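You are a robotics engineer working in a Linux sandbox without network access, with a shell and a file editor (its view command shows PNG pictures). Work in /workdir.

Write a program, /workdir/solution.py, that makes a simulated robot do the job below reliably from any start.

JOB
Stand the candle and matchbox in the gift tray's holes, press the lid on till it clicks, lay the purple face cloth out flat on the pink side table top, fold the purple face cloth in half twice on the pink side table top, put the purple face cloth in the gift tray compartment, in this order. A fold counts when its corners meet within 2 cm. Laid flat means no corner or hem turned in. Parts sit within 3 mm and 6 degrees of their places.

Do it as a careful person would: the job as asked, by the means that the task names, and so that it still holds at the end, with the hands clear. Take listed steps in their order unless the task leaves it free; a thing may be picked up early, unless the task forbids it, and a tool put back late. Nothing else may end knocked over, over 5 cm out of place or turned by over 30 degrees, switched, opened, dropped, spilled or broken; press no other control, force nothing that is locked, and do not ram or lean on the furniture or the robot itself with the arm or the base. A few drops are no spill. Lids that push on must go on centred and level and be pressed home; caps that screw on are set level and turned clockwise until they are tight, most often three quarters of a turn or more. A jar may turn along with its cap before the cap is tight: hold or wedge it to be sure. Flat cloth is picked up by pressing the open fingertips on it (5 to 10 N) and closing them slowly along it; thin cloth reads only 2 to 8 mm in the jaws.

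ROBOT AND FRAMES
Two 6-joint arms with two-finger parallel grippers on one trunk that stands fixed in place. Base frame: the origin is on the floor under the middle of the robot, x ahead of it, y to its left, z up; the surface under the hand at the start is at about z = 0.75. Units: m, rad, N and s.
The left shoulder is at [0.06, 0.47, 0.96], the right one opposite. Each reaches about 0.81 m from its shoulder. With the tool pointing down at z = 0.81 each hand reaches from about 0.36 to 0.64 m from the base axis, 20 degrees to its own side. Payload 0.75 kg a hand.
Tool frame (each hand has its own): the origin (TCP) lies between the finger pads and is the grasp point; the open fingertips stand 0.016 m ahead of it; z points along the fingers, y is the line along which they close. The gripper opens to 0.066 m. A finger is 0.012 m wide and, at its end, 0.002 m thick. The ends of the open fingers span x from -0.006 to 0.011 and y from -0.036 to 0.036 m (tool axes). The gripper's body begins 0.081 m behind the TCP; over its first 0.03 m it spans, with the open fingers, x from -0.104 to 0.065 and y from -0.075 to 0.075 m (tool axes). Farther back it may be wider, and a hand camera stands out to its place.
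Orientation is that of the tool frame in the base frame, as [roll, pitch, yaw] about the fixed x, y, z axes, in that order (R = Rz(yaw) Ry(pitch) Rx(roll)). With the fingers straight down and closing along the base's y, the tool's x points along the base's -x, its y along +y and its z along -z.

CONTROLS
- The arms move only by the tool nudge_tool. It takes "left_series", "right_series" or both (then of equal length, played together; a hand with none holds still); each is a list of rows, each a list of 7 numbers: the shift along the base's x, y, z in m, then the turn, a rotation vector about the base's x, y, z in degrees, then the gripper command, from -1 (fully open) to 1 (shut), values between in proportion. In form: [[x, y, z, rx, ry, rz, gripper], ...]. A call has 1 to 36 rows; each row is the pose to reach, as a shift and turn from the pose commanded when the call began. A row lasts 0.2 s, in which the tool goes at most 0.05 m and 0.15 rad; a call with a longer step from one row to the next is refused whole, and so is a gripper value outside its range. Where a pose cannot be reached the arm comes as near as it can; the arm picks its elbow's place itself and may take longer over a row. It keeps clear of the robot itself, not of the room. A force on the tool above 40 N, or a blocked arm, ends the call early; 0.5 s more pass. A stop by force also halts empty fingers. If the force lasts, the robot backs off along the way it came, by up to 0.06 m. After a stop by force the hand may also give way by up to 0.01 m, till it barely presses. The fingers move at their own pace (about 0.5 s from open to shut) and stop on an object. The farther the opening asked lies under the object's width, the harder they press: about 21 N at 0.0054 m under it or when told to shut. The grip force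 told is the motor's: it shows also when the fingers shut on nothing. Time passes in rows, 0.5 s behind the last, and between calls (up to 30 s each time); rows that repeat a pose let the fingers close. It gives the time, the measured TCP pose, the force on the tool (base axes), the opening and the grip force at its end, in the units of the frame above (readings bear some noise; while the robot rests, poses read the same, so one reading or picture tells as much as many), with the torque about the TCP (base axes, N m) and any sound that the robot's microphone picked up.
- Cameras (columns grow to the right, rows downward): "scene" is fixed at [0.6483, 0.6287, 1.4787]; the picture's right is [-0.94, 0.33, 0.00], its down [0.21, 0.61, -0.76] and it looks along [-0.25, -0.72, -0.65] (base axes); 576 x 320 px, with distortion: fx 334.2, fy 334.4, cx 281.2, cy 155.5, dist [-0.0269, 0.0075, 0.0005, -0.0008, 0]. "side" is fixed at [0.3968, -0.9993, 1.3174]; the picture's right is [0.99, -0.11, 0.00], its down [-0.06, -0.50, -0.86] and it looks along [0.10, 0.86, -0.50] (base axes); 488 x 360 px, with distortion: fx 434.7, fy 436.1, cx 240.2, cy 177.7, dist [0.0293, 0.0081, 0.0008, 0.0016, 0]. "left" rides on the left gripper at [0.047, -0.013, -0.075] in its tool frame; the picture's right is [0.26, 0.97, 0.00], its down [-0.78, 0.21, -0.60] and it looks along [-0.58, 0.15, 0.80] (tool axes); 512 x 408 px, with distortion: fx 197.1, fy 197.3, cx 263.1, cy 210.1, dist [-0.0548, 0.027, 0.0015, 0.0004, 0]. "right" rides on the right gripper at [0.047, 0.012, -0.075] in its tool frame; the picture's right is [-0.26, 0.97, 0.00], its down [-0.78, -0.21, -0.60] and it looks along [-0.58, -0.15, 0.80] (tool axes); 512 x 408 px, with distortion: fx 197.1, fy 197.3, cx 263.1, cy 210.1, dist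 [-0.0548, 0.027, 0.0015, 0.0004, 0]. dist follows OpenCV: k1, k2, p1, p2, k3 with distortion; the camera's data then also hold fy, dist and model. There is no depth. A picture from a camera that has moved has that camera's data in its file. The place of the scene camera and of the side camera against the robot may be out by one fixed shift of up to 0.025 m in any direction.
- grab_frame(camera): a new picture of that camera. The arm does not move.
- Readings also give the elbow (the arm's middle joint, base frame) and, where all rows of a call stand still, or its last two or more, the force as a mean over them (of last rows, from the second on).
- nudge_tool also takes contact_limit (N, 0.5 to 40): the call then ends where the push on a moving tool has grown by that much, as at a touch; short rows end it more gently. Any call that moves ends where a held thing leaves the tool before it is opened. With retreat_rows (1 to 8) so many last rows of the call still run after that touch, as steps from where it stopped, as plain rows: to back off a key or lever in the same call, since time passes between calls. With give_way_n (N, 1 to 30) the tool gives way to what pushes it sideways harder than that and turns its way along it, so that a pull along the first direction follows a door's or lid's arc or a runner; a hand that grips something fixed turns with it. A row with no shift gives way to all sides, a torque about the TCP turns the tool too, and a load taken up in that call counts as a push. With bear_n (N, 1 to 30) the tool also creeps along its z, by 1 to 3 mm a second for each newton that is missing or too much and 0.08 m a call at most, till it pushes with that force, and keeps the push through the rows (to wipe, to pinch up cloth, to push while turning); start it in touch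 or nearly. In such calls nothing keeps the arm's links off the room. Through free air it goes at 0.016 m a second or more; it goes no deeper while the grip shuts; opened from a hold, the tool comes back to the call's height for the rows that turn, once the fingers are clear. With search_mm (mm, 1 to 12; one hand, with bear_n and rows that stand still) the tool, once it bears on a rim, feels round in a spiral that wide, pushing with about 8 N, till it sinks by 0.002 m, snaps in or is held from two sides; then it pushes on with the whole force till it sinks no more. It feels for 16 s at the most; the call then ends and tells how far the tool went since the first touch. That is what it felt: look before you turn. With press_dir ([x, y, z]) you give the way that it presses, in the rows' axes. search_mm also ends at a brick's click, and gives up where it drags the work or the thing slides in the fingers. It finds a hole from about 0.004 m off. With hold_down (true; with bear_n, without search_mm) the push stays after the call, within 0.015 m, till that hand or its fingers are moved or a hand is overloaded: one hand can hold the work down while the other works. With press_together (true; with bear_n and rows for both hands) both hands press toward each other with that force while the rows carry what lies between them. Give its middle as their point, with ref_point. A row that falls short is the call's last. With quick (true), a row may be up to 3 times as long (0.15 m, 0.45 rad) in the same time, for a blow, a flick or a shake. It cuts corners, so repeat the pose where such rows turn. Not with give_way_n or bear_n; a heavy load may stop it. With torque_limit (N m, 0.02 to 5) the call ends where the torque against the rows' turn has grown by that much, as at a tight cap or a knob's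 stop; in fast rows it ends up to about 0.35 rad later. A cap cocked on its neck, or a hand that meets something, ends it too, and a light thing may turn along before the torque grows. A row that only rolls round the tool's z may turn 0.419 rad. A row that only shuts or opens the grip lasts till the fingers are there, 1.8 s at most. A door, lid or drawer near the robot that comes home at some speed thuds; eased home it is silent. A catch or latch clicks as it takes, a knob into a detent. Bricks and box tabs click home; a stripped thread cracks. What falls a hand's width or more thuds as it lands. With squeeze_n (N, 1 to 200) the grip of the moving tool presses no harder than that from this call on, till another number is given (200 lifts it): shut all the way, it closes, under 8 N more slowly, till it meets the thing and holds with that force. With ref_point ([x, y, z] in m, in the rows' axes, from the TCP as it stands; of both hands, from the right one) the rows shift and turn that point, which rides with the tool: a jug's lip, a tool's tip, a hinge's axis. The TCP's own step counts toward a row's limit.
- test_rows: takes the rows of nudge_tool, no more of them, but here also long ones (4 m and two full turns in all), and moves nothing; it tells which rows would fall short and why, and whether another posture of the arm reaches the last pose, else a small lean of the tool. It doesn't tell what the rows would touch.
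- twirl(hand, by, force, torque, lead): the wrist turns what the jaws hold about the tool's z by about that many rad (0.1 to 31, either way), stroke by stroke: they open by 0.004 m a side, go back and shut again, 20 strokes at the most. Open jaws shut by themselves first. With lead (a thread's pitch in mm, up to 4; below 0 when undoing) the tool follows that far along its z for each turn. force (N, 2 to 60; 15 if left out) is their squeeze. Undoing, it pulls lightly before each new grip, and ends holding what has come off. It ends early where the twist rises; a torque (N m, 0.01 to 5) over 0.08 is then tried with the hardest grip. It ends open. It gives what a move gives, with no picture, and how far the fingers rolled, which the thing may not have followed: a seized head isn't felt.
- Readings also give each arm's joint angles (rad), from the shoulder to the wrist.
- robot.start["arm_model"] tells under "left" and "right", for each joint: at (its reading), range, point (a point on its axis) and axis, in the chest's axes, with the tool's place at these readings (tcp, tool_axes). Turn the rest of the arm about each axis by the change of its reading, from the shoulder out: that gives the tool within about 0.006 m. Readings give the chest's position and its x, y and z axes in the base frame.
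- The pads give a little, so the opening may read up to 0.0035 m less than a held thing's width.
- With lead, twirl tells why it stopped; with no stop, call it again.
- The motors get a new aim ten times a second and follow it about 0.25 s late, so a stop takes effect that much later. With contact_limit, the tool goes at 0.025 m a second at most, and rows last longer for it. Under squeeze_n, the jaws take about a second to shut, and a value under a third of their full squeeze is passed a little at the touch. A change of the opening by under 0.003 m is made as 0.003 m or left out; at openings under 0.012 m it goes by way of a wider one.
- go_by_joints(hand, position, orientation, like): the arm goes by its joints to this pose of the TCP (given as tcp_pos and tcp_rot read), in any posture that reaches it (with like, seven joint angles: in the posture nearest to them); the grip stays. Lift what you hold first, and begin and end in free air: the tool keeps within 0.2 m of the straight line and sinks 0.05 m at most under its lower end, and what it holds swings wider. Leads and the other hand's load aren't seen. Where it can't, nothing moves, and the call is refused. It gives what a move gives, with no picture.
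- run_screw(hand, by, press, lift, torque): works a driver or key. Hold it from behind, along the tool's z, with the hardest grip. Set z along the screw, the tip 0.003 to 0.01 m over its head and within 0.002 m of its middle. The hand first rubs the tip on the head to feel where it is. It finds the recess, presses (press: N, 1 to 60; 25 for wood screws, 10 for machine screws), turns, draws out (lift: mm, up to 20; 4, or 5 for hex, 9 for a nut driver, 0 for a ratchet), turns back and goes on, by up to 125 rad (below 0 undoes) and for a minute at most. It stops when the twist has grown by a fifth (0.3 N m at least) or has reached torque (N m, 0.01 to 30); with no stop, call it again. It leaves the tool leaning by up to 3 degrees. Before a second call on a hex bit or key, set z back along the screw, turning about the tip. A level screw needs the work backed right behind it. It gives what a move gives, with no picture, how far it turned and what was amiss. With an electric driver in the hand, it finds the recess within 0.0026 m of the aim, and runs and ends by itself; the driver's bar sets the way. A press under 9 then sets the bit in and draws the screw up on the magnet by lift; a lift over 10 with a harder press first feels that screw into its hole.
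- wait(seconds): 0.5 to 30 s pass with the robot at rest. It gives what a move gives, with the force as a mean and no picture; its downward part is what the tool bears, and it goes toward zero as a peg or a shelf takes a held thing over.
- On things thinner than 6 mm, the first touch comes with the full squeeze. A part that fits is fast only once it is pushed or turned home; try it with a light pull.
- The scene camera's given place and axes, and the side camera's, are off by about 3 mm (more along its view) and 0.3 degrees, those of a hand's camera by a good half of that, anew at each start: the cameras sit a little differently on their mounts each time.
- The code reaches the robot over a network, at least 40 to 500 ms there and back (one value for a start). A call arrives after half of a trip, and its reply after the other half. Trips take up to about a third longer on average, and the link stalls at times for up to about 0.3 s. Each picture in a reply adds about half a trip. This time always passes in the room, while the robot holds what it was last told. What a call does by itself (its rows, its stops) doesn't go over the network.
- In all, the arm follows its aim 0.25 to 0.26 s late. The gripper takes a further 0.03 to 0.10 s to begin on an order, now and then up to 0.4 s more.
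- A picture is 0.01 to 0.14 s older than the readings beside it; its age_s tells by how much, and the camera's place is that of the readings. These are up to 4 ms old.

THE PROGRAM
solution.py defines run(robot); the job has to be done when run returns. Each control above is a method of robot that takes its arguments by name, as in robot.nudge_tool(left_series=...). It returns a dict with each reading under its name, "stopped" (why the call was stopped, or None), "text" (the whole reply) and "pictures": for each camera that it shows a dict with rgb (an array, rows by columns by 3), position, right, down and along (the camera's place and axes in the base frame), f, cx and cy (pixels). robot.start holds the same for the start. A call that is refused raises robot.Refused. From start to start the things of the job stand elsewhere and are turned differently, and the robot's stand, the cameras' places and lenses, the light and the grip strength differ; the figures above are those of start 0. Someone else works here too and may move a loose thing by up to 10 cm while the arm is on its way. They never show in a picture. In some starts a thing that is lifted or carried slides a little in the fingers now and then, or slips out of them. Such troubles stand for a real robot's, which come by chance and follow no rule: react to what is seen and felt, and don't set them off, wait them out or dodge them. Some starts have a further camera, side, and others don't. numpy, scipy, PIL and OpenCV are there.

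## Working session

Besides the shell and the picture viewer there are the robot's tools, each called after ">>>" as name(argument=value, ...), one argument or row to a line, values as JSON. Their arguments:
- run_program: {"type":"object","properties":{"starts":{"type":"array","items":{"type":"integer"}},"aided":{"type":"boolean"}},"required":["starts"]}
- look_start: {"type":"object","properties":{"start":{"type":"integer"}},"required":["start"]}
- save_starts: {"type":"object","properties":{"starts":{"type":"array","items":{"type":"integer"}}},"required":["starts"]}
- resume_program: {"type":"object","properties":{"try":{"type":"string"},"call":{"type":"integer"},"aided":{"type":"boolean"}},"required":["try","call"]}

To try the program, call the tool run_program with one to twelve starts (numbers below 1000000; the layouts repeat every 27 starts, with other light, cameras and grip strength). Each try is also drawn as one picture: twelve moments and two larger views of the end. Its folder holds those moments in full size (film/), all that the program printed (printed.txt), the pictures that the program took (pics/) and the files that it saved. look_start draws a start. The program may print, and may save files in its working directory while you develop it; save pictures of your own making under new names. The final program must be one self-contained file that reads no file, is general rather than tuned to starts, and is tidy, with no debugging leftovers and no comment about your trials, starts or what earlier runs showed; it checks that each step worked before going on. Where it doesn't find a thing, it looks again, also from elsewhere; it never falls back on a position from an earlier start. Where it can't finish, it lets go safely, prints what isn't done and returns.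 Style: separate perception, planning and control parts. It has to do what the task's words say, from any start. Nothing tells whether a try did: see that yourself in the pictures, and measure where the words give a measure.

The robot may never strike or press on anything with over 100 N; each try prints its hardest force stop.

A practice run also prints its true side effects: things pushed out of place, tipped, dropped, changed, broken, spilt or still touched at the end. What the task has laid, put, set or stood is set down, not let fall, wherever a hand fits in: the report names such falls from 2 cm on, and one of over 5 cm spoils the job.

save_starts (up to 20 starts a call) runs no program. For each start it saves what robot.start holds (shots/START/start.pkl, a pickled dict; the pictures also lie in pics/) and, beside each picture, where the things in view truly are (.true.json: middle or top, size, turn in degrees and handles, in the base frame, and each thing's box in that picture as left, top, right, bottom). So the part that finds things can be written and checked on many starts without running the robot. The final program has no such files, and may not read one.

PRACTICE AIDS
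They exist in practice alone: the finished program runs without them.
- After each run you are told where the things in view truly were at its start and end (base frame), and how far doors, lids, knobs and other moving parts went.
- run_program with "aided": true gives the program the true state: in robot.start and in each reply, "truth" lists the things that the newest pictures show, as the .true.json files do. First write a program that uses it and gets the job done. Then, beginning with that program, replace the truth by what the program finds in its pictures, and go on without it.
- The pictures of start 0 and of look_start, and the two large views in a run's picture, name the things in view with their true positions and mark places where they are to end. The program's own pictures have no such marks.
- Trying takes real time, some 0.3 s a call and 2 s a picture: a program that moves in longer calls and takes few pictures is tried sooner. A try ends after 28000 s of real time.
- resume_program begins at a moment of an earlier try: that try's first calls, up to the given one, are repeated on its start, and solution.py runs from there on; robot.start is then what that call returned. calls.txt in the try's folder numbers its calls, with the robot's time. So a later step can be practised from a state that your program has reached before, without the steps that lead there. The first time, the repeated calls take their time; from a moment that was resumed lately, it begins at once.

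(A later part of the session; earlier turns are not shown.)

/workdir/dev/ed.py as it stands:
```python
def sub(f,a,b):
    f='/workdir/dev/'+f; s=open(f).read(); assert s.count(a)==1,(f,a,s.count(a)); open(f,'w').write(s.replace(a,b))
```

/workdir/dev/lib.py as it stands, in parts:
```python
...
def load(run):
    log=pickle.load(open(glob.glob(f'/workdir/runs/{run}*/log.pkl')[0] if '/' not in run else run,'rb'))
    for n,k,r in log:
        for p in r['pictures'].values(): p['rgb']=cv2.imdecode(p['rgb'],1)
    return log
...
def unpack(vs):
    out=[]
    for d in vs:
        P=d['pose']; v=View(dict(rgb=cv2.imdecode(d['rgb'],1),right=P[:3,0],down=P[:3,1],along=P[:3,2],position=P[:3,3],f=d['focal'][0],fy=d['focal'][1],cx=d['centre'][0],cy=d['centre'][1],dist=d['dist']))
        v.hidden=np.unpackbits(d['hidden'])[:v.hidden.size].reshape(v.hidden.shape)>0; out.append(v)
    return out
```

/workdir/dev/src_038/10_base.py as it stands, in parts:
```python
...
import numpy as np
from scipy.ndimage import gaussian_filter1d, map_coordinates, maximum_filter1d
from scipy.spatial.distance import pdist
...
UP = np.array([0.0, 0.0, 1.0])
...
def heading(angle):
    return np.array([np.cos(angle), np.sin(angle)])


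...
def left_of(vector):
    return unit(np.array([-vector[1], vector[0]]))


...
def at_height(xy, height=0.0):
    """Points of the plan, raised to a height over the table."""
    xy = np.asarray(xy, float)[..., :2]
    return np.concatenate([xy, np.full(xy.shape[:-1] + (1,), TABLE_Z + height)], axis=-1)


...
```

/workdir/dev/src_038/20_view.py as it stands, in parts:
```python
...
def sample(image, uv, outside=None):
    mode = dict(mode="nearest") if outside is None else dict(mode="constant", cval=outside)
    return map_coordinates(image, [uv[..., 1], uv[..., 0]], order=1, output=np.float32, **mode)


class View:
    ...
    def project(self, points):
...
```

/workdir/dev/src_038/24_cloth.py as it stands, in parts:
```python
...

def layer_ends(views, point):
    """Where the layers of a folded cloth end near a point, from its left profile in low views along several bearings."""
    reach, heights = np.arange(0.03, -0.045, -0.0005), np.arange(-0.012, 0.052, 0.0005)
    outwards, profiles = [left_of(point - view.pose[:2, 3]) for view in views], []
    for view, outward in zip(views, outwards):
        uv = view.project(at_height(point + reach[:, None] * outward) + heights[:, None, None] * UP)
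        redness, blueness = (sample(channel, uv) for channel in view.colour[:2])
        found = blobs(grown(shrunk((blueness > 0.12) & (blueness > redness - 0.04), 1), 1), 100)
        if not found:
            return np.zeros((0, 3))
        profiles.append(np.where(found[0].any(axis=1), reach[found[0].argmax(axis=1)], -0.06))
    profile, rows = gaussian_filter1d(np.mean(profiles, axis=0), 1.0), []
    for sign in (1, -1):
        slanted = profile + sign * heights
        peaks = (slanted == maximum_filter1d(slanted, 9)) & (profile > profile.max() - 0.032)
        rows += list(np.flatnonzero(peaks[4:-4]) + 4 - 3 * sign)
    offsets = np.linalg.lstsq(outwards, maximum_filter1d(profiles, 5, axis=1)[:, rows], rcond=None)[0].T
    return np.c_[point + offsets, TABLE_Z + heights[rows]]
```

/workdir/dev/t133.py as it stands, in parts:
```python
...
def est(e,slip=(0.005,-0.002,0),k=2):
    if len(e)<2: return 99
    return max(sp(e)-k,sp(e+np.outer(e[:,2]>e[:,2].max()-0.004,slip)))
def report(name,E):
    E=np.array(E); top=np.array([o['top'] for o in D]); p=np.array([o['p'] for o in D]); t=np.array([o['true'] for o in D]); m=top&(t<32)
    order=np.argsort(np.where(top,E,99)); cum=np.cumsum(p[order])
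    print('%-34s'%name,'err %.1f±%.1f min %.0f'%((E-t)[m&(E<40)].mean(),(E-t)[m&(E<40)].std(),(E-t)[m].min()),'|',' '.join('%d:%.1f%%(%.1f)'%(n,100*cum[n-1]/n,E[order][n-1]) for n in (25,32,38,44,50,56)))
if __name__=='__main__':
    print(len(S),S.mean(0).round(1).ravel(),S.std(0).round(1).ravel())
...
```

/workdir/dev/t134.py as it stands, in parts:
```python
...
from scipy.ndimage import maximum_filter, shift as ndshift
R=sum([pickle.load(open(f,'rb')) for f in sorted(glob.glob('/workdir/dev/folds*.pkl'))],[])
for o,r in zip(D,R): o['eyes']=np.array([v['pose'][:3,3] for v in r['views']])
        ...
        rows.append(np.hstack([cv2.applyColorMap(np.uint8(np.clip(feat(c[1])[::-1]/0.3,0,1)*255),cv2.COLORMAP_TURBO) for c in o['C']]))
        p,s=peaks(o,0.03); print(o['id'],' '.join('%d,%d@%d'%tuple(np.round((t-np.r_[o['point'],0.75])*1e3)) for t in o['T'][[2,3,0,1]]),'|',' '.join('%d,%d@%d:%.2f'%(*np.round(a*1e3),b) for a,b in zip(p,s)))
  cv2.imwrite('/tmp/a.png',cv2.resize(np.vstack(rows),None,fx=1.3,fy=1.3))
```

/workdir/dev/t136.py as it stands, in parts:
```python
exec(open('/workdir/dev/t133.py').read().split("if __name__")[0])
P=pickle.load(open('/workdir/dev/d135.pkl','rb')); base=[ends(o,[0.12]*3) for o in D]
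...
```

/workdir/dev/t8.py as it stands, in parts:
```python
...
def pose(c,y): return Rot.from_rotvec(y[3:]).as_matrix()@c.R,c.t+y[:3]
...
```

```bash
cd /workdir; grep -n "^def sample" -A8 dev/src/20_view.py; cat > dev/t137.py <<'E'
exec(open('/workdir/dev/t133.py').read().split("if __name__")[0])
from scipy.ndimage import maximum_filter
import multiprocessing as mp
R=sum([pickle.load(open(f,'rb')) for f in sorted(glob.glob('/workdir/dev/folds*.pkl'))],[])
def tips3(views,point,rad=0.0035,arcs=((-20,90),(-90,20)),cap=0.5,floor=0.0,tol=3,mean=0.1,win=9,blur=0):
    centre=at_height(point,0.018); grid=centre+np.moveaxis(np.mgrid[-30:31,-30:31,-21:22],0,-1)/1000; out=[]
    uvs=[v.project(grid) for v in views]
    for arc in arcs:
        F=[]
        for v,uv in zip(views,uvs):
            hem=np.clip(v.colour[1],floor,cap).astype(np.float32)
            if blur: hem=cv2.GaussianBlur(hem,(0,0),blur)
            axes=np.array([np.r_[left_of(point-v.pose[:2,3]),0],UP])
            steps=v.project(centre+rad*heading(np.radians(np.linspace(*arc,8))).T@axes)-v.project(centre)
            around=np.max([cv2.warpAffine(hem,np.c_[np.eye(2),-s],hem.shape[::-1]) for s in steps],axis=0)
            F.append(maximum_filter1d(sample(hem-around,uv),tol,axis=2))
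        s=np.min(F,0)*(1-mean)+mean*np.mean(F,0); m=(s==maximum_filter(s,win))&(s>0.04); out.append(np.c_[grid[m],s[m]])
    return np.concatenate(out)
V=dict(base={},tol1=dict(tol=1),tol2=dict(tol=2),r3=dict(rad=0.003),r4=dict(rad=0.004),r4t1=dict(rad=0.004,tol=1),cap45=dict(cap=0.45,tol=1),cap55=dict(cap=0.55,tol=1),fl=dict(floor=0.1,tol=1),mean3=dict(mean=0.3,tol=1),win13=dict(win=13,tol=1),
  a30=dict(arcs=((-30,90),(-90,30)),tol=1),a80=dict(arcs=((-20,75),(-75,20)),tol=1),a100=dict(arcs=((-20,105),(-105,20)),tol=1))
def job(i):
    cv2.setNumThreads(1); r=R[i]; vs=unpack(r['views']); p=r['box'][2]+0.14*(r['box'].mean(0)-r['box'][2]); return {k:tips3(vs,p,**v) for k,v in V.items()}
if __name__=='__main__':
    P=mp.Pool(2).map(job,range(len(D))); pickle.dump(P,open('/workdir/dev/d137.pkl','wb'))
    for k in V:
        for thr in (0.08,0.10,0.12): report('%s %.2f'%(k,thr),[est(p[k][p[k][:,3]>thr,:3]) for p in P])
E
time python3 dev/t137.py
```

```text
35:def sample(image, uv, outside=None):
36-    mode = dict(mode="nearest") if outside is None else dict(mode="constant", cval=outside)
37-    return map_coordinates(image, [uv[..., 1], uv[..., 0]], order=1, output=np.float32, **mode)
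38-
39-
40-class View:
41-    """A picture with its camera: projection, colour classes and edge search."""
42-
43-    def __init__(self, picture):
base 0.08                          err 3.6±4.4 min -3 | 25:1.8%(15.1) 32:4.4%(15.7) 38:6.1%(16.6) 44:6.1%(17.5) 50:9.9%(18.2) 56:11.2%(19.4)
base 0.10                          err 2.2±3.9 min -3 | 25:1.2%(13.6) 32:1.4%(14.3) 38:3.1%(15.2) 44:4.8%(15.7) 50:6.1%(16.6) 56:7.6%(18.0)
base 0.12                          err 0.7±3.4 min -14 | 25:0.7%(12.4) 32:1.3%(13.5) 38:1.4%(14.3) 44:3.9%(15.2) 50:5.2%(15.7) 56:7.9%(16.4)
tol1 0.08                          err 1.4±2.9 min -4 | 25:0.7%(12.6) 32:1.2%(14.1) 38:3.7%(15.0) 44:4.5%(15.6) 50:6.2%(16.5) 56:7.1%(17.4)
tol1 0.10                          err 0.6±3.3 min -14 | 25:2.9%(12.4) 32:2.6%(13.4) 38:3.2%(14.3) 44:4.2%(15.0) 50:8.4%(16.0) 56:9.3%(16.6)
tol1 0.12                          err -0.1±3.3 min -14 | 25:2.8%(12.0) 32:2.7%(13.0) 38:3.8%(14.0) 44:4.3%(14.3) 50:5.8%(15.3) 56:8.8%(16.1)
tol2 0.08                          err 2.7±3.7 min -3 | 25:1.6%(14.1) 32:2.4%(15.3) 38:4.6%(16.3) 44:5.6%(17.0) 50:8.6%(18.2) 56:10.2%(19.0)
tol2 0.10                          err 0.9±3.5 min -15 | 25:0.7%(12.2) 32:1.4%(13.5) 38:1.5%(14.3) 44:5.5%(15.2) 50:7.2%(16.3) 56:8.2%(17.5)
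tol2 0.12                          err 0.2±3.5 min -15 | 25:0.5%(12.0) 32:1.3%(13.0) 38:1.5%(14.1) 44:5.1%(15.0) 50:5.9%(15.7) 56:9.0%(16.6)
r3 0.08                            err 2.7±4.3 min -2 | 25:0.8%(13.2) 32:2.1%(15.1) 38:4.7%(15.8) 44:5.2%(17.1) 50:7.1%(18.0) 56:11.1%(18.4)
r3 0.10                            err 1.2±3.8 min -15 | 25:0.7%(12.4) 32:1.3%(13.9) 38:1.9%(15.0) 44:5.3%(15.3) 50:6.7%(16.2) 56:8.3%(17.7)
r3 0.12                            err 0.5±3.3 min -15 | 25:0.7%(12.2) 32:0.9%(13.2) 38:1.4%(14.2) 44:4.2%(15.0) 50:6.8%(15.6) 56:6.9%(16.6)
r4 0.08                            err 4.7±5.3 min -3 | 25:3.1%(16.0) 32:4.5%(16.6) 38:4.5%(17.8) 44:9.0%(18.4) 50:10.9%(19.6) 56:11.3%(20.1)
r4 0.10                            err 3.2±4.2 min -3 | 25:1.3%(13.8) 32:2.5%(15.8) 38:4.5%(16.4) 44:5.7%(17.5) 50:6.4%(18.0) 56:11.2%(19.0)
r4 0.12                            err 1.5±3.7 min -13 | 25:0.8%(13.0) 32:1.2%(13.7) 38:1.5%(15.1) 44:2.7%(15.8) 50:4.7%(16.6) 56:7.7%(17.5)
r4t1 0.08                          err 1.9±3.0 min -4 | 25:1.5%(13.6) 32:3.4%(14.3) 38:3.4%(15.5) 44:4.8%(16.2) 50:6.0%(17.0) 56:10.1%(18.4)
r4t1 0.10                          err 1.2±2.9 min -5 | 25:0.8%(12.5) 32:1.4%(14.0) 38:3.2%(14.6) 44:3.2%(15.6) 50:4.5%(16.2) 56:6.5%(17.5)
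r4t1 0.12                          err 0.3±3.7 min -14 | 25:3.1%(12.0) 32:3.1%(13.6) 38:4.2%(14.1) 44:5.3%(15.1) 50:7.1%(16.0) 56:8.4%(16.6)
cap45 0.08                         err 1.0±2.9 min -5 | 25:0.7%(12.9) 32:1.8%(14.1) 38:3.0%(14.9) 44:4.7%(15.1) 50:6.6%(16.0) 56:7.2%(17.0)
cap45 0.10                         err 0.2±3.2 min -14 | 25:2.8%(12.4) 32:3.6%(13.2) 38:3.2%(14.1) 44:4.1%(14.9) 50:5.5%(15.3) 56:8.3%(16.1)
cap45 0.12                         err -0.2±3.3 min -14 | 25:2.8%(12.2) 32:3.5%(13.0) 38:3.7%(13.5) 44:4.7%(14.1) 50:5.4%(15.0) 56:7.8%(16.0)
cap55 0.08                         err 2.0±3.2 min -4 | 25:0.8%(13.0) 32:2.1%(14.3) 38:2.7%(15.3) 44:5.0%(16.1) 50:6.2%(17.2) 56:6.9%(18.0)
cap55 0.10                         err 0.8±3.4 min -14 | 25:2.8%(12.4) 32:2.6%(13.5) 38:3.3%(14.3) 44:4.5%(15.3) 50:8.5%(16.1) 56:8.9%(16.8)
cap55 0.12                         err 0.0±3.4 min -14 | 25:2.9%(12.2) 32:2.7%(13.0) 38:3.8%(14.0) 44:4.3%(14.3) 50:6.4%(15.6) 56:9.3%(16.6)
fl 0.08                            err 1.2±2.9 min -7 | 25:3.0%(12.4) 32:3.1%(13.9) 38:3.3%(15.0) 44:3.5%(15.3) 50:5.1%(16.1) 56:8.5%(17.2)
fl 0.10                            err 0.5±3.4 min -14 | 25:2.7%(12.1) 32:3.0%(13.4) 38:3.0%(14.0) 44:4.1%(15.1) 50:6.1%(15.8) 56:9.0%(16.1)
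fl 0.12                            err -0.2±3.5 min -14 | 25:2.7%(12.0) 32:2.9%(13.0) 38:3.0%(13.9) 44:4.2%(14.6) 50:5.7%(15.6) 56:8.2%(16.1)
mean3 0.08                         err 1.8±3.1 min -3 | 25:0.8%(13.0) 32:2.3%(14.3) 38:4.0%(15.0) 44:5.3%(16.5) 50:6.1%(17.3) 56:7.8%(18.0)
mean3 0.10                         err 0.8±3.2 min -15 | 25:0.6%(12.6) 32:1.1%(14.1) 38:2.2%(14.9) 44:5.7%(15.0) 50:7.3%(16.1) 56:7.9%(17.0)
mean3 0.12                         err 0.5±3.4 min -15 | 25:2.8%(12.4) 32:2.9%(13.4) 38:3.5%(14.3) 44:3.5%(15.0) 50:7.8%(16.1) 56:8.8%(16.6)
win13 0.08                         err 1.1±3.0 min -6 | 25:0.7%(12.2) 32:1.0%(14.1) 38:2.2%(14.9) 44:3.7%(15.3) 50:5.7%(16.1) 56:6.7%(17.2)
win13 0.10                         err 0.3±3.3 min -14 | 25:2.8%(12.0) 32:2.6%(13.4) 38:3.2%(14.3) 44:4.2%(15.0) 50:6.4%(15.6) 56:9.1%(16.6)
win13 0.12                         err -0.3±3.3 min -14 | 25:2.7%(11.7) 32:2.4%(12.5) 38:2.7%(13.7) 44:4.3%(14.3) 50:5.6%(15.2) 56:8.4%(16.1)
a30 0.08                           err 0.8±3.5 min -14 | 25:1.1%(12.2) 32:1.2%(13.9) 38:2.1%(15.0) 44:3.8%(15.5) 50:7.4%(16.5) 56:8.2%(17.0)
a30 0.10                           err 0.3±3.8 min -14 | 25:4.6%(12.2) 32:3.9%(13.3) 38:4.1%(14.3) 44:5.3%(15.1) 50:8.1%(16.0) 56:9.4%(16.6)
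a30 0.12                           err -0.4±3.8 min -14 | 25:6.0%(11.4) 32:5.2%(12.4) 38:4.6%(13.9) 44:5.1%(14.3) 50:6.3%(15.5) 56:9.5%(16.5)
a80 0.08                           err 1.9±3.4 min -4 | 25:0.7%(12.4) 32:1.3%(14.2) 38:2.3%(15.0) 44:6.1%(16.1) 50:7.6%(17.5) 56:8.6%(18.5)
a80 0.10                           err 0.9±3.2 min -13 | 25:0.7%(12.2) 32:0.9%(14.1) 38:1.7%(14.3) 44:3.3%(15.5) 50:8.0%(16.1) 56:10.1%(17.1)
a80 0.12                           err 0.3±3.4 min -13 | 25:2.9%(12.0) 32:2.5%(13.5) 38:3.1%(14.3) 44:3.7%(15.0) 50:6.7%(16.1) 56:8.9%(16.6)
a100 0.08                          err 1.6±3.1 min -6 | 25:2.9%(13.2) 32:3.4%(14.3) 38:4.7%(15.1) 44:4.8%(16.0) 50:6.2%(17.0) 56:9.6%(18.0)
a100 0.10                          err 0.4±3.5 min -15 | 25:3.2%(12.6) 32:3.1%(13.6) 38:5.3%(14.3) 44:5.6%(14.8) 50:9.3%(15.3) 56:9.9%(16.1)
a100 0.12                          err -0.5±3.7 min -19 | 25:7.2%(12.2) 32:5.8%(13.0) 38:5.4%(13.9) 44:6.0%(14.3) 50:7.4%(14.8) 56:8.9%(15.5)
real	1m39.487s
user	3m4.477s
sys	0m9.898s
```

```bash
cd /workdir; cat > dev/t138.py <<'E'
exec(open('/workdir/dev/t137.py').read().split("\nV=dict")[0])
V=dict(a=dict(win=13),b=dict(win=13,rad=0.004),c=dict(win=13,rad=0.004,tol=1),d=dict(win=13,rad=0.004,tol=1,mean=0.3))
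def job(i):
    cv2.setNumThreads(1); r=R[i]; vs=unpack(r['views']); p=r['box'][2]+0.14*(r['box'].mean(0)-r['box'][2]); return {k:tips3(vs,p,**v) for k,v in V.items()}
P=mp.Pool(2).map(job,range(len(D))); pickle.dump(P,open('/workdir/dev/d138.pkl','wb'))
for k in V:
    for thr in (0.09,0.10,0.11,0.12): report('%s %.2f'%(k,thr),[est(p[k][p[k][:,3]>thr,:3]) for p in P])
for o,p in zip(D,P): o['e']=p['a'][p['a'][:,3]>0.1]; o['est']=est(o['e'][:,:3])
for o in sorted(D,key=lambda o:o['est']):
    if o['est']<16.5 and (o['p']>0.03 or not o['top']):
        T=o['T']; e=o['e'][np.argsort(o['e'][:,2])]; print(o['id'],'top' if o['top'] else '%2.0f %3.0f %2.0f'%(o['mis'],o['far'],o['blunt']),'%.0f est %.1f p %.2f'%(o['true'],o['est'],o['p']),' '.join('%d,%d@%d'%(*np.round((T[k,:2]-T[2,:2])*1e3),T[k,2]*1e3-750) for k in (3,0,1)),'|',' '.join('%d,%d@%d'%(*np.round((x[:2]-e[0,:2])*1e3),x[2]*1e3-750) for x in e))
E
time python3 dev/t138.py
```

```text
a 0.09                             err 2.1±4.2 min -5 | 25:1.5%(14.1) 32:3.7%(15.0) 38:4.4%(15.5) 44:5.1%(16.1) 50:9.3%(16.6) 56:10.2%(17.5)
a 0.10                             err 1.5±3.9 min -5 | 25:0.7%(13.0) 32:1.2%(14.3) 38:3.2%(15.0) 44:3.9%(15.5) 50:6.8%(16.3) 56:9.4%(17.5)
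a 0.11                             err 1.1±3.3 min -5 | 25:0.7%(12.2) 32:1.2%(13.9) 38:1.5%(14.3) 44:3.1%(15.3) 50:4.9%(16.0) 56:8.7%(16.6)
a 0.12                             err 0.4±3.4 min -14 | 25:0.7%(12.2) 32:1.3%(13.5) 38:1.4%(14.3) 44:3.9%(15.2) 50:5.2%(15.7) 56:8.9%(16.3)
b 0.09                             err 3.1±4.5 min -3 | 25:1.5%(14.0) 32:2.3%(15.8) 38:3.2%(16.2) 44:4.0%(17.0) 50:5.5%(17.8) 56:8.7%(18.4)
b 0.10                             err 2.5±4.2 min -4 | 25:1.5%(13.6) 32:1.8%(15.1) 38:3.0%(16.0) 44:5.0%(16.6) 50:6.6%(17.5) 56:7.5%(18.0)
b 0.11                             err 1.8±3.4 min -4 | 25:1.0%(13.1) 32:1.3%(13.8) 38:1.9%(15.3) 44:3.1%(16.0) 50:4.8%(16.6) 56:7.2%(17.5)
b 0.12                             err 1.1±3.7 min -13 | 25:0.9%(12.5) 32:1.3%(13.6) 38:1.6%(14.6) 44:2.4%(15.8) 50:3.3%(16.2) 56:7.5%(17.2)
c 0.09                             err 1.0±3.0 min -7 | 25:0.6%(12.5) 32:1.4%(13.3) 38:3.3%(14.3) 44:3.2%(15.5) 50:4.5%(16.6) 56:5.8%(17.2)
c 0.10                             err 0.7±2.9 min -7 | 25:0.6%(12.4) 32:1.3%(13.2) 38:1.8%(14.1) 44:3.1%(15.0) 50:4.3%(16.1) 56:5.6%(17.0)
c 0.11                             err 0.2±3.5 min -14 | 25:0.6%(12.4) 32:1.3%(13.2) 38:1.9%(14.0) 44:3.3%(14.8) 50:5.4%(16.0) 56:8.3%(16.6)
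c 0.12                             err -0.0±3.6 min -14 | 25:3.0%(12.0) 32:3.0%(13.2) 38:3.1%(14.0) 44:4.2%(14.6) 50:5.1%(15.8) 56:7.7%(16.2)
d 0.09                             err 1.5±3.2 min -4 | 25:1.3%(13.0) 32:3.3%(13.9) 38:3.4%(14.4) 44:3.5%(15.8) 50:5.6%(16.8) 56:8.7%(17.2)
d 0.10                             err 0.9±2.9 min -7 | 25:0.7%(12.4) 32:1.5%(13.6) 38:3.3%(14.1) 44:3.5%(15.0) 50:5.0%(16.1) 56:6.1%(17.0)
d 0.11                             err 0.3±3.4 min -15 | 25:0.7%(12.2) 32:1.2%(13.2) 38:3.1%(14.0) 44:3.2%(14.8) 50:6.0%(15.8) 56:7.3%(16.8)
d 0.12                             err 0.2±3.4 min -15 | 25:0.6%(12.1) 32:1.2%(13.2) 38:3.1%(14.0) 44:3.4%(14.6) 50:6.4%(15.0) 56:8.0%(16.6)
038s137.8 10 139 22 18 est 6.0 p 0.29 -3,-7@10 -13,8@11 -7,1@15 | 0,0@5 -1,4@10 -6,0@19 -5,1@20 -6,0@20
036s84.27  7 138 15 15 est 11.4 p 0.60 -10,4@8 1,2@9 2,-5@17 | 0,0@5 -2,5@13 -1,5@14 0,-2@22
029s77.25  6 133 15 11 est 12.0 p 0.05 -3,1@9 5,-7@13 -1,-7@20 | 0,0@2 -4,2@10 3,-6@15 -2,-5@22 -1,-5@22 -2,-5@23
029s68.21 top 12 est 12.2 p 0.05 -4,-5@9 -3,-4@17 -3,-12@25 | 0,0@-1 2,-1@0 0,0@0 -1,-3@13 0,-4@14 -1,-3@14 -3,-10@21 -3,-10@22
038s136.15  4 147  5 27 est 12.4 p 1.00 3,-4@9 1,23@6 -2,14@18 | 0,0@8 2,-1@9 2,-1@10 -2,-10@19 -2,-10@20 -2,-10@20
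029s74.6 11 143 20 8 est 12.7 p 0.03 1,1@9 4,5@15 7,-2@25 | 0,0@3 0,0@4 3,5@15 2,6@16 3,5@16 2,6@17 6,-1@24 5,0@25 6,-1@25 5,0@26
036s110.6 top 15 est 13.4 p 0.11 6,0@9 5,5@14 -1,-9@29 | 0,0@4 7,0@10 5,5@16 -1,-7@24 0,-6@28 0,-6@29
037s128.6 top 15 est 13.6 p 0.04 5,-3@9 3,7@15 -4,-6@26 | 0,0@2 -2,2@3 0,0@3 -2,2@4 -2,2@5 0,8@14 1,8@16 1,8@17 -8,-3@24 -7,-3@25 -7,-3@26 -7,-3@27
036s112.6  7 138 15 15 est 14.2 p 0.03 -1,-1@9 6,4@15 -5,13@22 | 0,0@4 -1,2@6 4,6@16 -6,15@23 -6,15@24
036s119.6  9 150 17 24 est 14.2 p 1.00 -1,1@11 -6,23@3 -4,14@18 | 0,0@3 0,0@4 0,0@5 3,-6@9 3,-6@10 4,-9@17 3,-9@18 4,-9@18 3,-9@19 4,-9@19
036s112.28 top 13 est 14.3 p 0.09 -1,2@9 -1,6@15 -3,-7@22 | 0,0@4 -1,6@16 -1,6@17 -3,-6@23 -4,-5@24
037s109.7 top 12 est 14.3 p 0.05 0,3@9 5,11@17 3,-1@23 | 0,0@3 5,12@17 4,13@18 4,13@19 4,13@20 2,1@24 2,1@25 2,1@25
036s84.17 12 144  5 16 est 14.9 p 0.15 -1,3@10 4,16@20 -3,8@26 | 0,0@6 5,14@20 -1,5@26 0,7@28 0,7@29
029s72.7 top 15 est 15.0 p 0.57 -6,1@13 8,-3@10 4,-10@21 | 0,0@6 0,0@7 7,-2@14 8,-4@17 4,-10@25
036s114.7 top 9 est 15.0 p 0.07 0,-1@10 5,1@16 4,-8@23 | 0,0@1 -1,2@2 0,0@2 -1,2@3 -1,2@4 5,1@13 5,1@14 5,1@14 5,1@15 5,1@15 5,1@16 3,-8@20 3,-8@21 1,-6@22 3,-8@22 1,-6@23
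038s135.32  6 147  4 15 est 15.0 p 0.20 2,2@10 -6,13@16 -10,-1@24 | 0,0@3 0,11@14 -4,13@16 -4,13@17 -9,0@22 -8,0@23 -9,0@23 -8,0@24 -9,0@24 -8,0@25
036s115.59 top 12 est 15.2 p 0.07 2,1@10 4,9@16 4,-3@22 | 0,0@2 1,-2@3 1,-2@4 5,10@16 2,11@16 5,10@17 1,-1@22 3,-1@22 3,-1@23 1,-1@23
038s132.6  9 146 20 20 est 15.3 p 1.00 -1,-5@11 -12,12@14 -6,-2@24 | 0,0@4 -8,11@13 -8,11@14 -8,12@14 -8,12@15 -7,1@23 -5,1@23 -5,1@24 -7,1@24 -5,1@25
030s82.16 top 14 est 15.3 p 0.06 3,1@9 -2,14@11 -9,5@23 | 0,0@4 -3,15@13 -3,15@14 -3,15@14 -3,15@15 -3,15@16 -9,5@24 -9,6@25 -9,5@25 -9,6@26
037s130.14 top 14 est 15.3 p 0.11 14,-3@3 14,-1@10 9,-7@23 | 0,0@4 11,-1@6 15,-3@14 12,-1@14 15,-3@15 6,-6@26 6,-5@26 6,-5@27 6,-6@27
038s138.16  6 148  3 14 est 15.3 p 0.04 2,0@10 2,14@18 -5,3@21 | 0,0@5 3,15@18 2,15@19 2,15@20 2,15@21 -7,5@22 -6,5@23 -7,5@23 -7,5@24 -6,5@24 -6,5@25
029s68.11 top 14 est 15.5 p 0.25 -4,5@10 -7,8@14 -6,-6@22 | 0,0@0 0,0@1 -5,8@15 -6,-5@22 -9,-4@22
029s69.18 top 12 est 15.6 p 0.29 -5,5@8 6,3@17 2,-5@23 | 0,0@4 -5,5@10 -5,5@11 5,4@18 3,5@18 0,-5@24 0,-5@25 0,-3@25 0,-3@26 0,-3@27
038s135.43 top 17 est 15.7 p 0.15 -1,-3@9 -8,12@9 -12,9@18 | 0,0@2 0,0@3 0,0@4 -7,13@8 -8,13@11 -8,13@12 -13,12@20 -12,10@20 -13,12@21 -12,10@21
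037s121.7  9 141 18 16 est 15.7 p 0.08 -1,2@8 6,9@13 -5,15@17 | 0,0@2 0,0@3 6,11@13 6,11@14 -5,17@20
036s115.13  9 147 20 14 est 15.8 p 0.28 6,-2@7 -2,7@8 2,-6@27 | 0,0@2 0,0@3 2,7@11 2,-6@25 2,-6@26 2,-5@26 2,-5@27
038s142.16  7 139 15 16 est 15.8 p 0.17 -10,0@9 -15,5@12 -15,-3@27 | 0,0@2 0,1@5 -10,1@10 -15,5@19 -13,-4@26 -16,-1@27 -13,-4@27 -16,-1@28
030s83.11 top 16 est 16.0 p 0.11 6,-2@8 0,8@13 -7,-6@24 | 0,0@5 1,6@15 0,7@17 -6,-7@25 -8,-5@26
029s73.6 top 18 est 16.1 p 0.58 -1,-2@9 2,-5@16 -2,-18@30 | 0,0@4 0,-3@18 -4,-13@25 -3,-14@29 -3,-14@30
030s90.8 12 145 24 21 est 16.1 p 1.00 1,-2@14 -12,10@22 1,-6@22 | 0,0@3 1,2@6 1,2@7 1,2@8 -2,3@14 2,-6@21 2,-6@22 -6,8@22 2,-6@23
038s141.33 10 150 17 28 est 16.1 p 1.00 0,-5@13 -9,22@4 -7,11@20 | 0,0@3 0,0@4 0,0@5 0,1@7 2,-15@12 1,-11@19 1,-11@20 0,-10@20 1,-11@21 0,-10@21 0,-10@22
036s111.27 top 13 est 16.2 p 0.31 -3,3@11 -3,2@17 -1,-10@21 | 0,0@4 -2,4@19 -1,-9@24 -2,-7@24 -2,-7@25
036s113.15  7 137 17 12 est 16.3 p 0.24 -7,-5@9 2,-4@17 4,-9@23 | 0,0@5 -1,1@7 6,-9@7 5,-9@26 4,-9@26
037s120.6 top 15 est 16.3 p 0.22 1,0@10 1,5@15 -2,-10@25 | 0,0@0 1,0@0 1,0@1 0,0@1 1,5@12 1,5@13 0,5@13 0,5@14 -3,-9@21 -2,-9@22 -2,-9@23
038s135.21 top 21 est 16.3 p 1.00 13,0@3 -7,6@10 -6,1@40 | 0,0@2 0,0@3 12,-1@3 12,0@4 12,-1@4 12,-1@5 12,0@5 3,5@16 1,11@22 1,11@23 -6,2@38 -6,2@38 -6,2@39
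real	0m32.190s
user	0m59.822s
sys	0m3.322s
```

```bash
cd /workdir; python3 - <<'E'
exec(open('/workdir/dev/ed.py').read())
s=open('dev/src/24_cloth.py').read(); i=s.index('def layer_ends')
s=s[:i]+'''def hem_tips(view, point, angles):
    """How much each pixel looks like the tip of a hem: bluer than all that lies round it at these angles over its left."""
    blueness = np.clip(view.colour[1], 0, 0.5)
    axes = np.array([np.r_[left_of(point - view.pose[:3, 3]), 0], UP])
    steps = view.project(point + 0.004 * heading(angles).T @ axes) - view.project(point)
    around = [cv2.warpAffine(blueness, np.c_[np.eye(2), -step], blueness.shape[::-1]) for step in steps]
    return blueness - np.max(around, axis=0)


def layer_ends(views, corner, middle):
    """Where the layers of a folded cloth end near a corner: the points at which all low views show the tip of a hem."""
    centre = at_height(corner + 0.2 * (middle - corner), 0.018)
    grid = centre + np.moveaxis(np.mgrid[-34:35, -34:35, -21:22], 0, -1) / 1000
    pixels, ends = [view.project(grid) for view in views], []
    for angles in np.radians(np.linspace([-20, 20], [90, -90], 8).T):
        tips = [sample(hem_tips(view, centre, angles), uv) for view, uv in zip(views, pixels)]
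        agreed = 0.9 * np.min(tips, axis=0) + 0.1 * np.mean(tips, axis=0)
        ends.append(grid[(agreed > 0.1) & (agreed == maximum_filter(agreed, 13))])
    return np.concatenate(ends)
'''
open('dev/src/24_cloth.py','w').write(s)
sub('src/10_base.py','map_coordinates, maximum_filter1d','map_coordinates, maximum_filter, maximum_filter1d')
E
cat > dev/t139.py <<'E'
exec(open('/workdir/dev/t133.py').read().split("if __name__")[0])
import multiprocessing as mp, time
R=sum([pickle.load(open(f,'rb')) for f in sorted(glob.glob('/workdir/dev/folds*.pkl'))],[])
def job(i): cv2.setNumThreads(1); r=R[i]; return layer_ends(unpack(r['views']),r['box'][2],r['box'].mean(0))
t=time.time(); job(0); print('%.2f s'%(time.time()-t))
P=mp.Pool(2).map(job,range(len(D))); report('new',[est(e) for e in P]); pickle.dump(P,open('/workdir/dev/d139.pkl','wb'))
for slip in ((0.005,-0.002,0),(0.004,-0.002,0),(0.003,-0.002,0),(0.005,-0.003,0),(0.004,-0.003,0)):
    for k in (1,2,3): report(str((slip,k)),[est(e,slip,k) for e in P])
G=[(o,e) for o,e in zip(D,P) if len(e)>1 and est(e)<17 and o['top']]
print('range',np.sort([np.ptp(e[:,2])*1e3 for o,e in G]).round().astype(int)); print('top',np.sort([e[:,2].max()*1e3-750 for o,e in G]).round().astype(int))
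print('third',np.sort([o['T'][0,2]*1e3-750 for o,e in G]).round().astype(int))
print('c1 recess',np.sort([np.linalg.norm(o['T'][1,:2]-o['point'])*1e3 for o in D if o['top']]).round().astype(int))
E
python3 dev/t139.py
```

```text
0.16 s
new                                err 0.9±3.2 min -7 | 25:0.6%(12.4) 32:0.9%(13.3) 38:1.7%(14.1) 44:3.1%(15.0) 50:4.2%(16.2) 56:5.4%(17.2)
((0.005, -0.002, 0), 1)            err 1.1±2.9 min -6 | 25:0.6%(12.4) 32:0.9%(13.3) 38:3.3%(14.4) 44:3.1%(15.1) 50:4.2%(16.2) 56:6.0%(17.7)
((0.005, -0.002, 0), 2)            err 0.9±3.2 min -7 | 25:0.6%(12.4) 32:0.9%(13.3) 38:1.7%(14.1) 44:3.1%(15.0) 50:4.2%(16.2) 56:5.4%(17.2)
((0.005, -0.002, 0), 3)            err 0.7±3.3 min -8 | 25:0.6%(12.4) 32:0.9%(13.2) 38:1.6%(14.1) 44:3.1%(14.9) 50:4.2%(16.2) 56:7.4%(17.1)
((0.004, -0.002, 0), 1)            err 0.9±2.8 min -6 | 25:0.6%(12.1) 32:2.7%(13.6) 38:3.3%(14.3) 44:3.3%(15.0) 50:4.2%(16.1) 56:5.7%(17.5)
((0.004, -0.002, 0), 2)            err 0.8±3.1 min -7 | 25:0.6%(12.0) 32:2.7%(13.6) 38:3.0%(14.1) 44:3.2%(15.0) 50:4.2%(16.0) 56:7.0%(17.2)
((0.004, -0.002, 0), 3)            err 0.6±3.2 min -8 | 25:0.6%(12.0) 32:1.0%(13.1) 38:3.0%(14.1) 44:3.1%(14.9) 50:4.2%(16.0) 56:7.0%(16.8)
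((0.003, -0.002, 0), 1)            err 0.8±2.7 min -6 | 25:0.6%(12.0) 32:2.7%(13.3) 38:3.2%(14.2) 44:3.2%(15.1) 50:4.8%(16.0) 56:5.8%(17.1)
((0.003, -0.002, 0), 2)            err 0.7±3.1 min -7 | 25:0.5%(12.0) 32:2.7%(13.3) 38:3.0%(14.1) 44:3.2%(14.9) 50:4.4%(16.0) 56:5.8%(17.1)
((0.003, -0.002, 0), 3)            err 0.6±3.1 min -8 | 25:0.5%(12.0) 32:2.7%(13.0) 38:3.0%(14.1) 44:3.2%(14.9) 50:4.4%(16.0) 56:7.0%(16.8)
((0.005, -0.003, 0), 1)            err 1.6±3.0 min -6 | 25:0.6%(13.2) 32:1.1%(14.1) 38:2.9%(15.0) 44:3.1%(16.0) 50:4.2%(17.1) 56:6.0%(18.0)
((0.005, -0.003, 0), 2)            err 1.4±3.4 min -7 | 25:0.6%(13.2) 32:0.9%(14.1) 38:1.4%(15.0) 44:3.1%(15.7) 50:4.1%(17.1) 56:7.9%(17.8)
((0.005, -0.003, 0), 3)            err 1.3±3.4 min -8 | 25:0.6%(13.0) 32:0.9%(14.1) 38:1.1%(14.9) 44:3.1%(15.7) 50:5.4%(17.1) 56:7.9%(17.8)
((0.004, -0.003, 0), 1)            err 1.4±3.0 min -6 | 25:0.5%(13.0) 32:1.1%(14.1) 38:2.7%(14.9) 44:3.2%(15.6) 50:4.0%(17.0) 56:6.1%(18.1)
((0.004, -0.003, 0), 2)            err 1.3±3.3 min -7 | 25:0.5%(13.0) 32:1.0%(14.1) 38:2.7%(14.8) 44:3.1%(15.3) 50:4.0%(17.0) 56:7.6%(17.7)
((0.004, -0.003, 0), 3)            err 1.2±3.3 min -8 | 25:0.6%(13.0) 32:0.9%(14.0) 38:2.7%(14.8) 44:3.1%(15.3) 50:5.4%(16.8) 56:7.6%(17.7)
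range [ 9 14 15 15 18 18 18 18 18 19 19 19 19 19 19 19 20 20 20 20 20 20 20 20 20 20 21 21 21 21 21 21 21 21 21 21 21 21 22 22 22 23 23 23 23 23 23 26 27 27 29]
top [19 21 21 21 21 22 22 22 22 22 22 22 22 22 22 23 23 24 24 24 24 24 24 25 25 25 25 25 25 25 25 26 26 26 26 26 26 26 26 26 27 27 27 27 27 28 28 28 28 29 32]
third [10 11 11 12 12 12 12 13 13 13 13 14 14 14 14 14 14 14 14 14 14 14 14 14 15 15 15 15 15 15 15 15 15 15 16 16 16 16 16 17 17 17 17 17 17 18 18 18 18 18 19]
c1 recess [ 1  1  3  3  3  3  4  5  5  5  6  6  6  7  7  7  7  7  8  8  8  9  9  9  9 10 10 10 11 11 11 11 12 12 12 12 12 12 12 13 13 13 13 13 14 14 14 14 14 14 14 15 15 15 15 15 15 16 16 16 16 17 17 17 17 18
 20 21 21 21 22 22 23 23 23 24]
```

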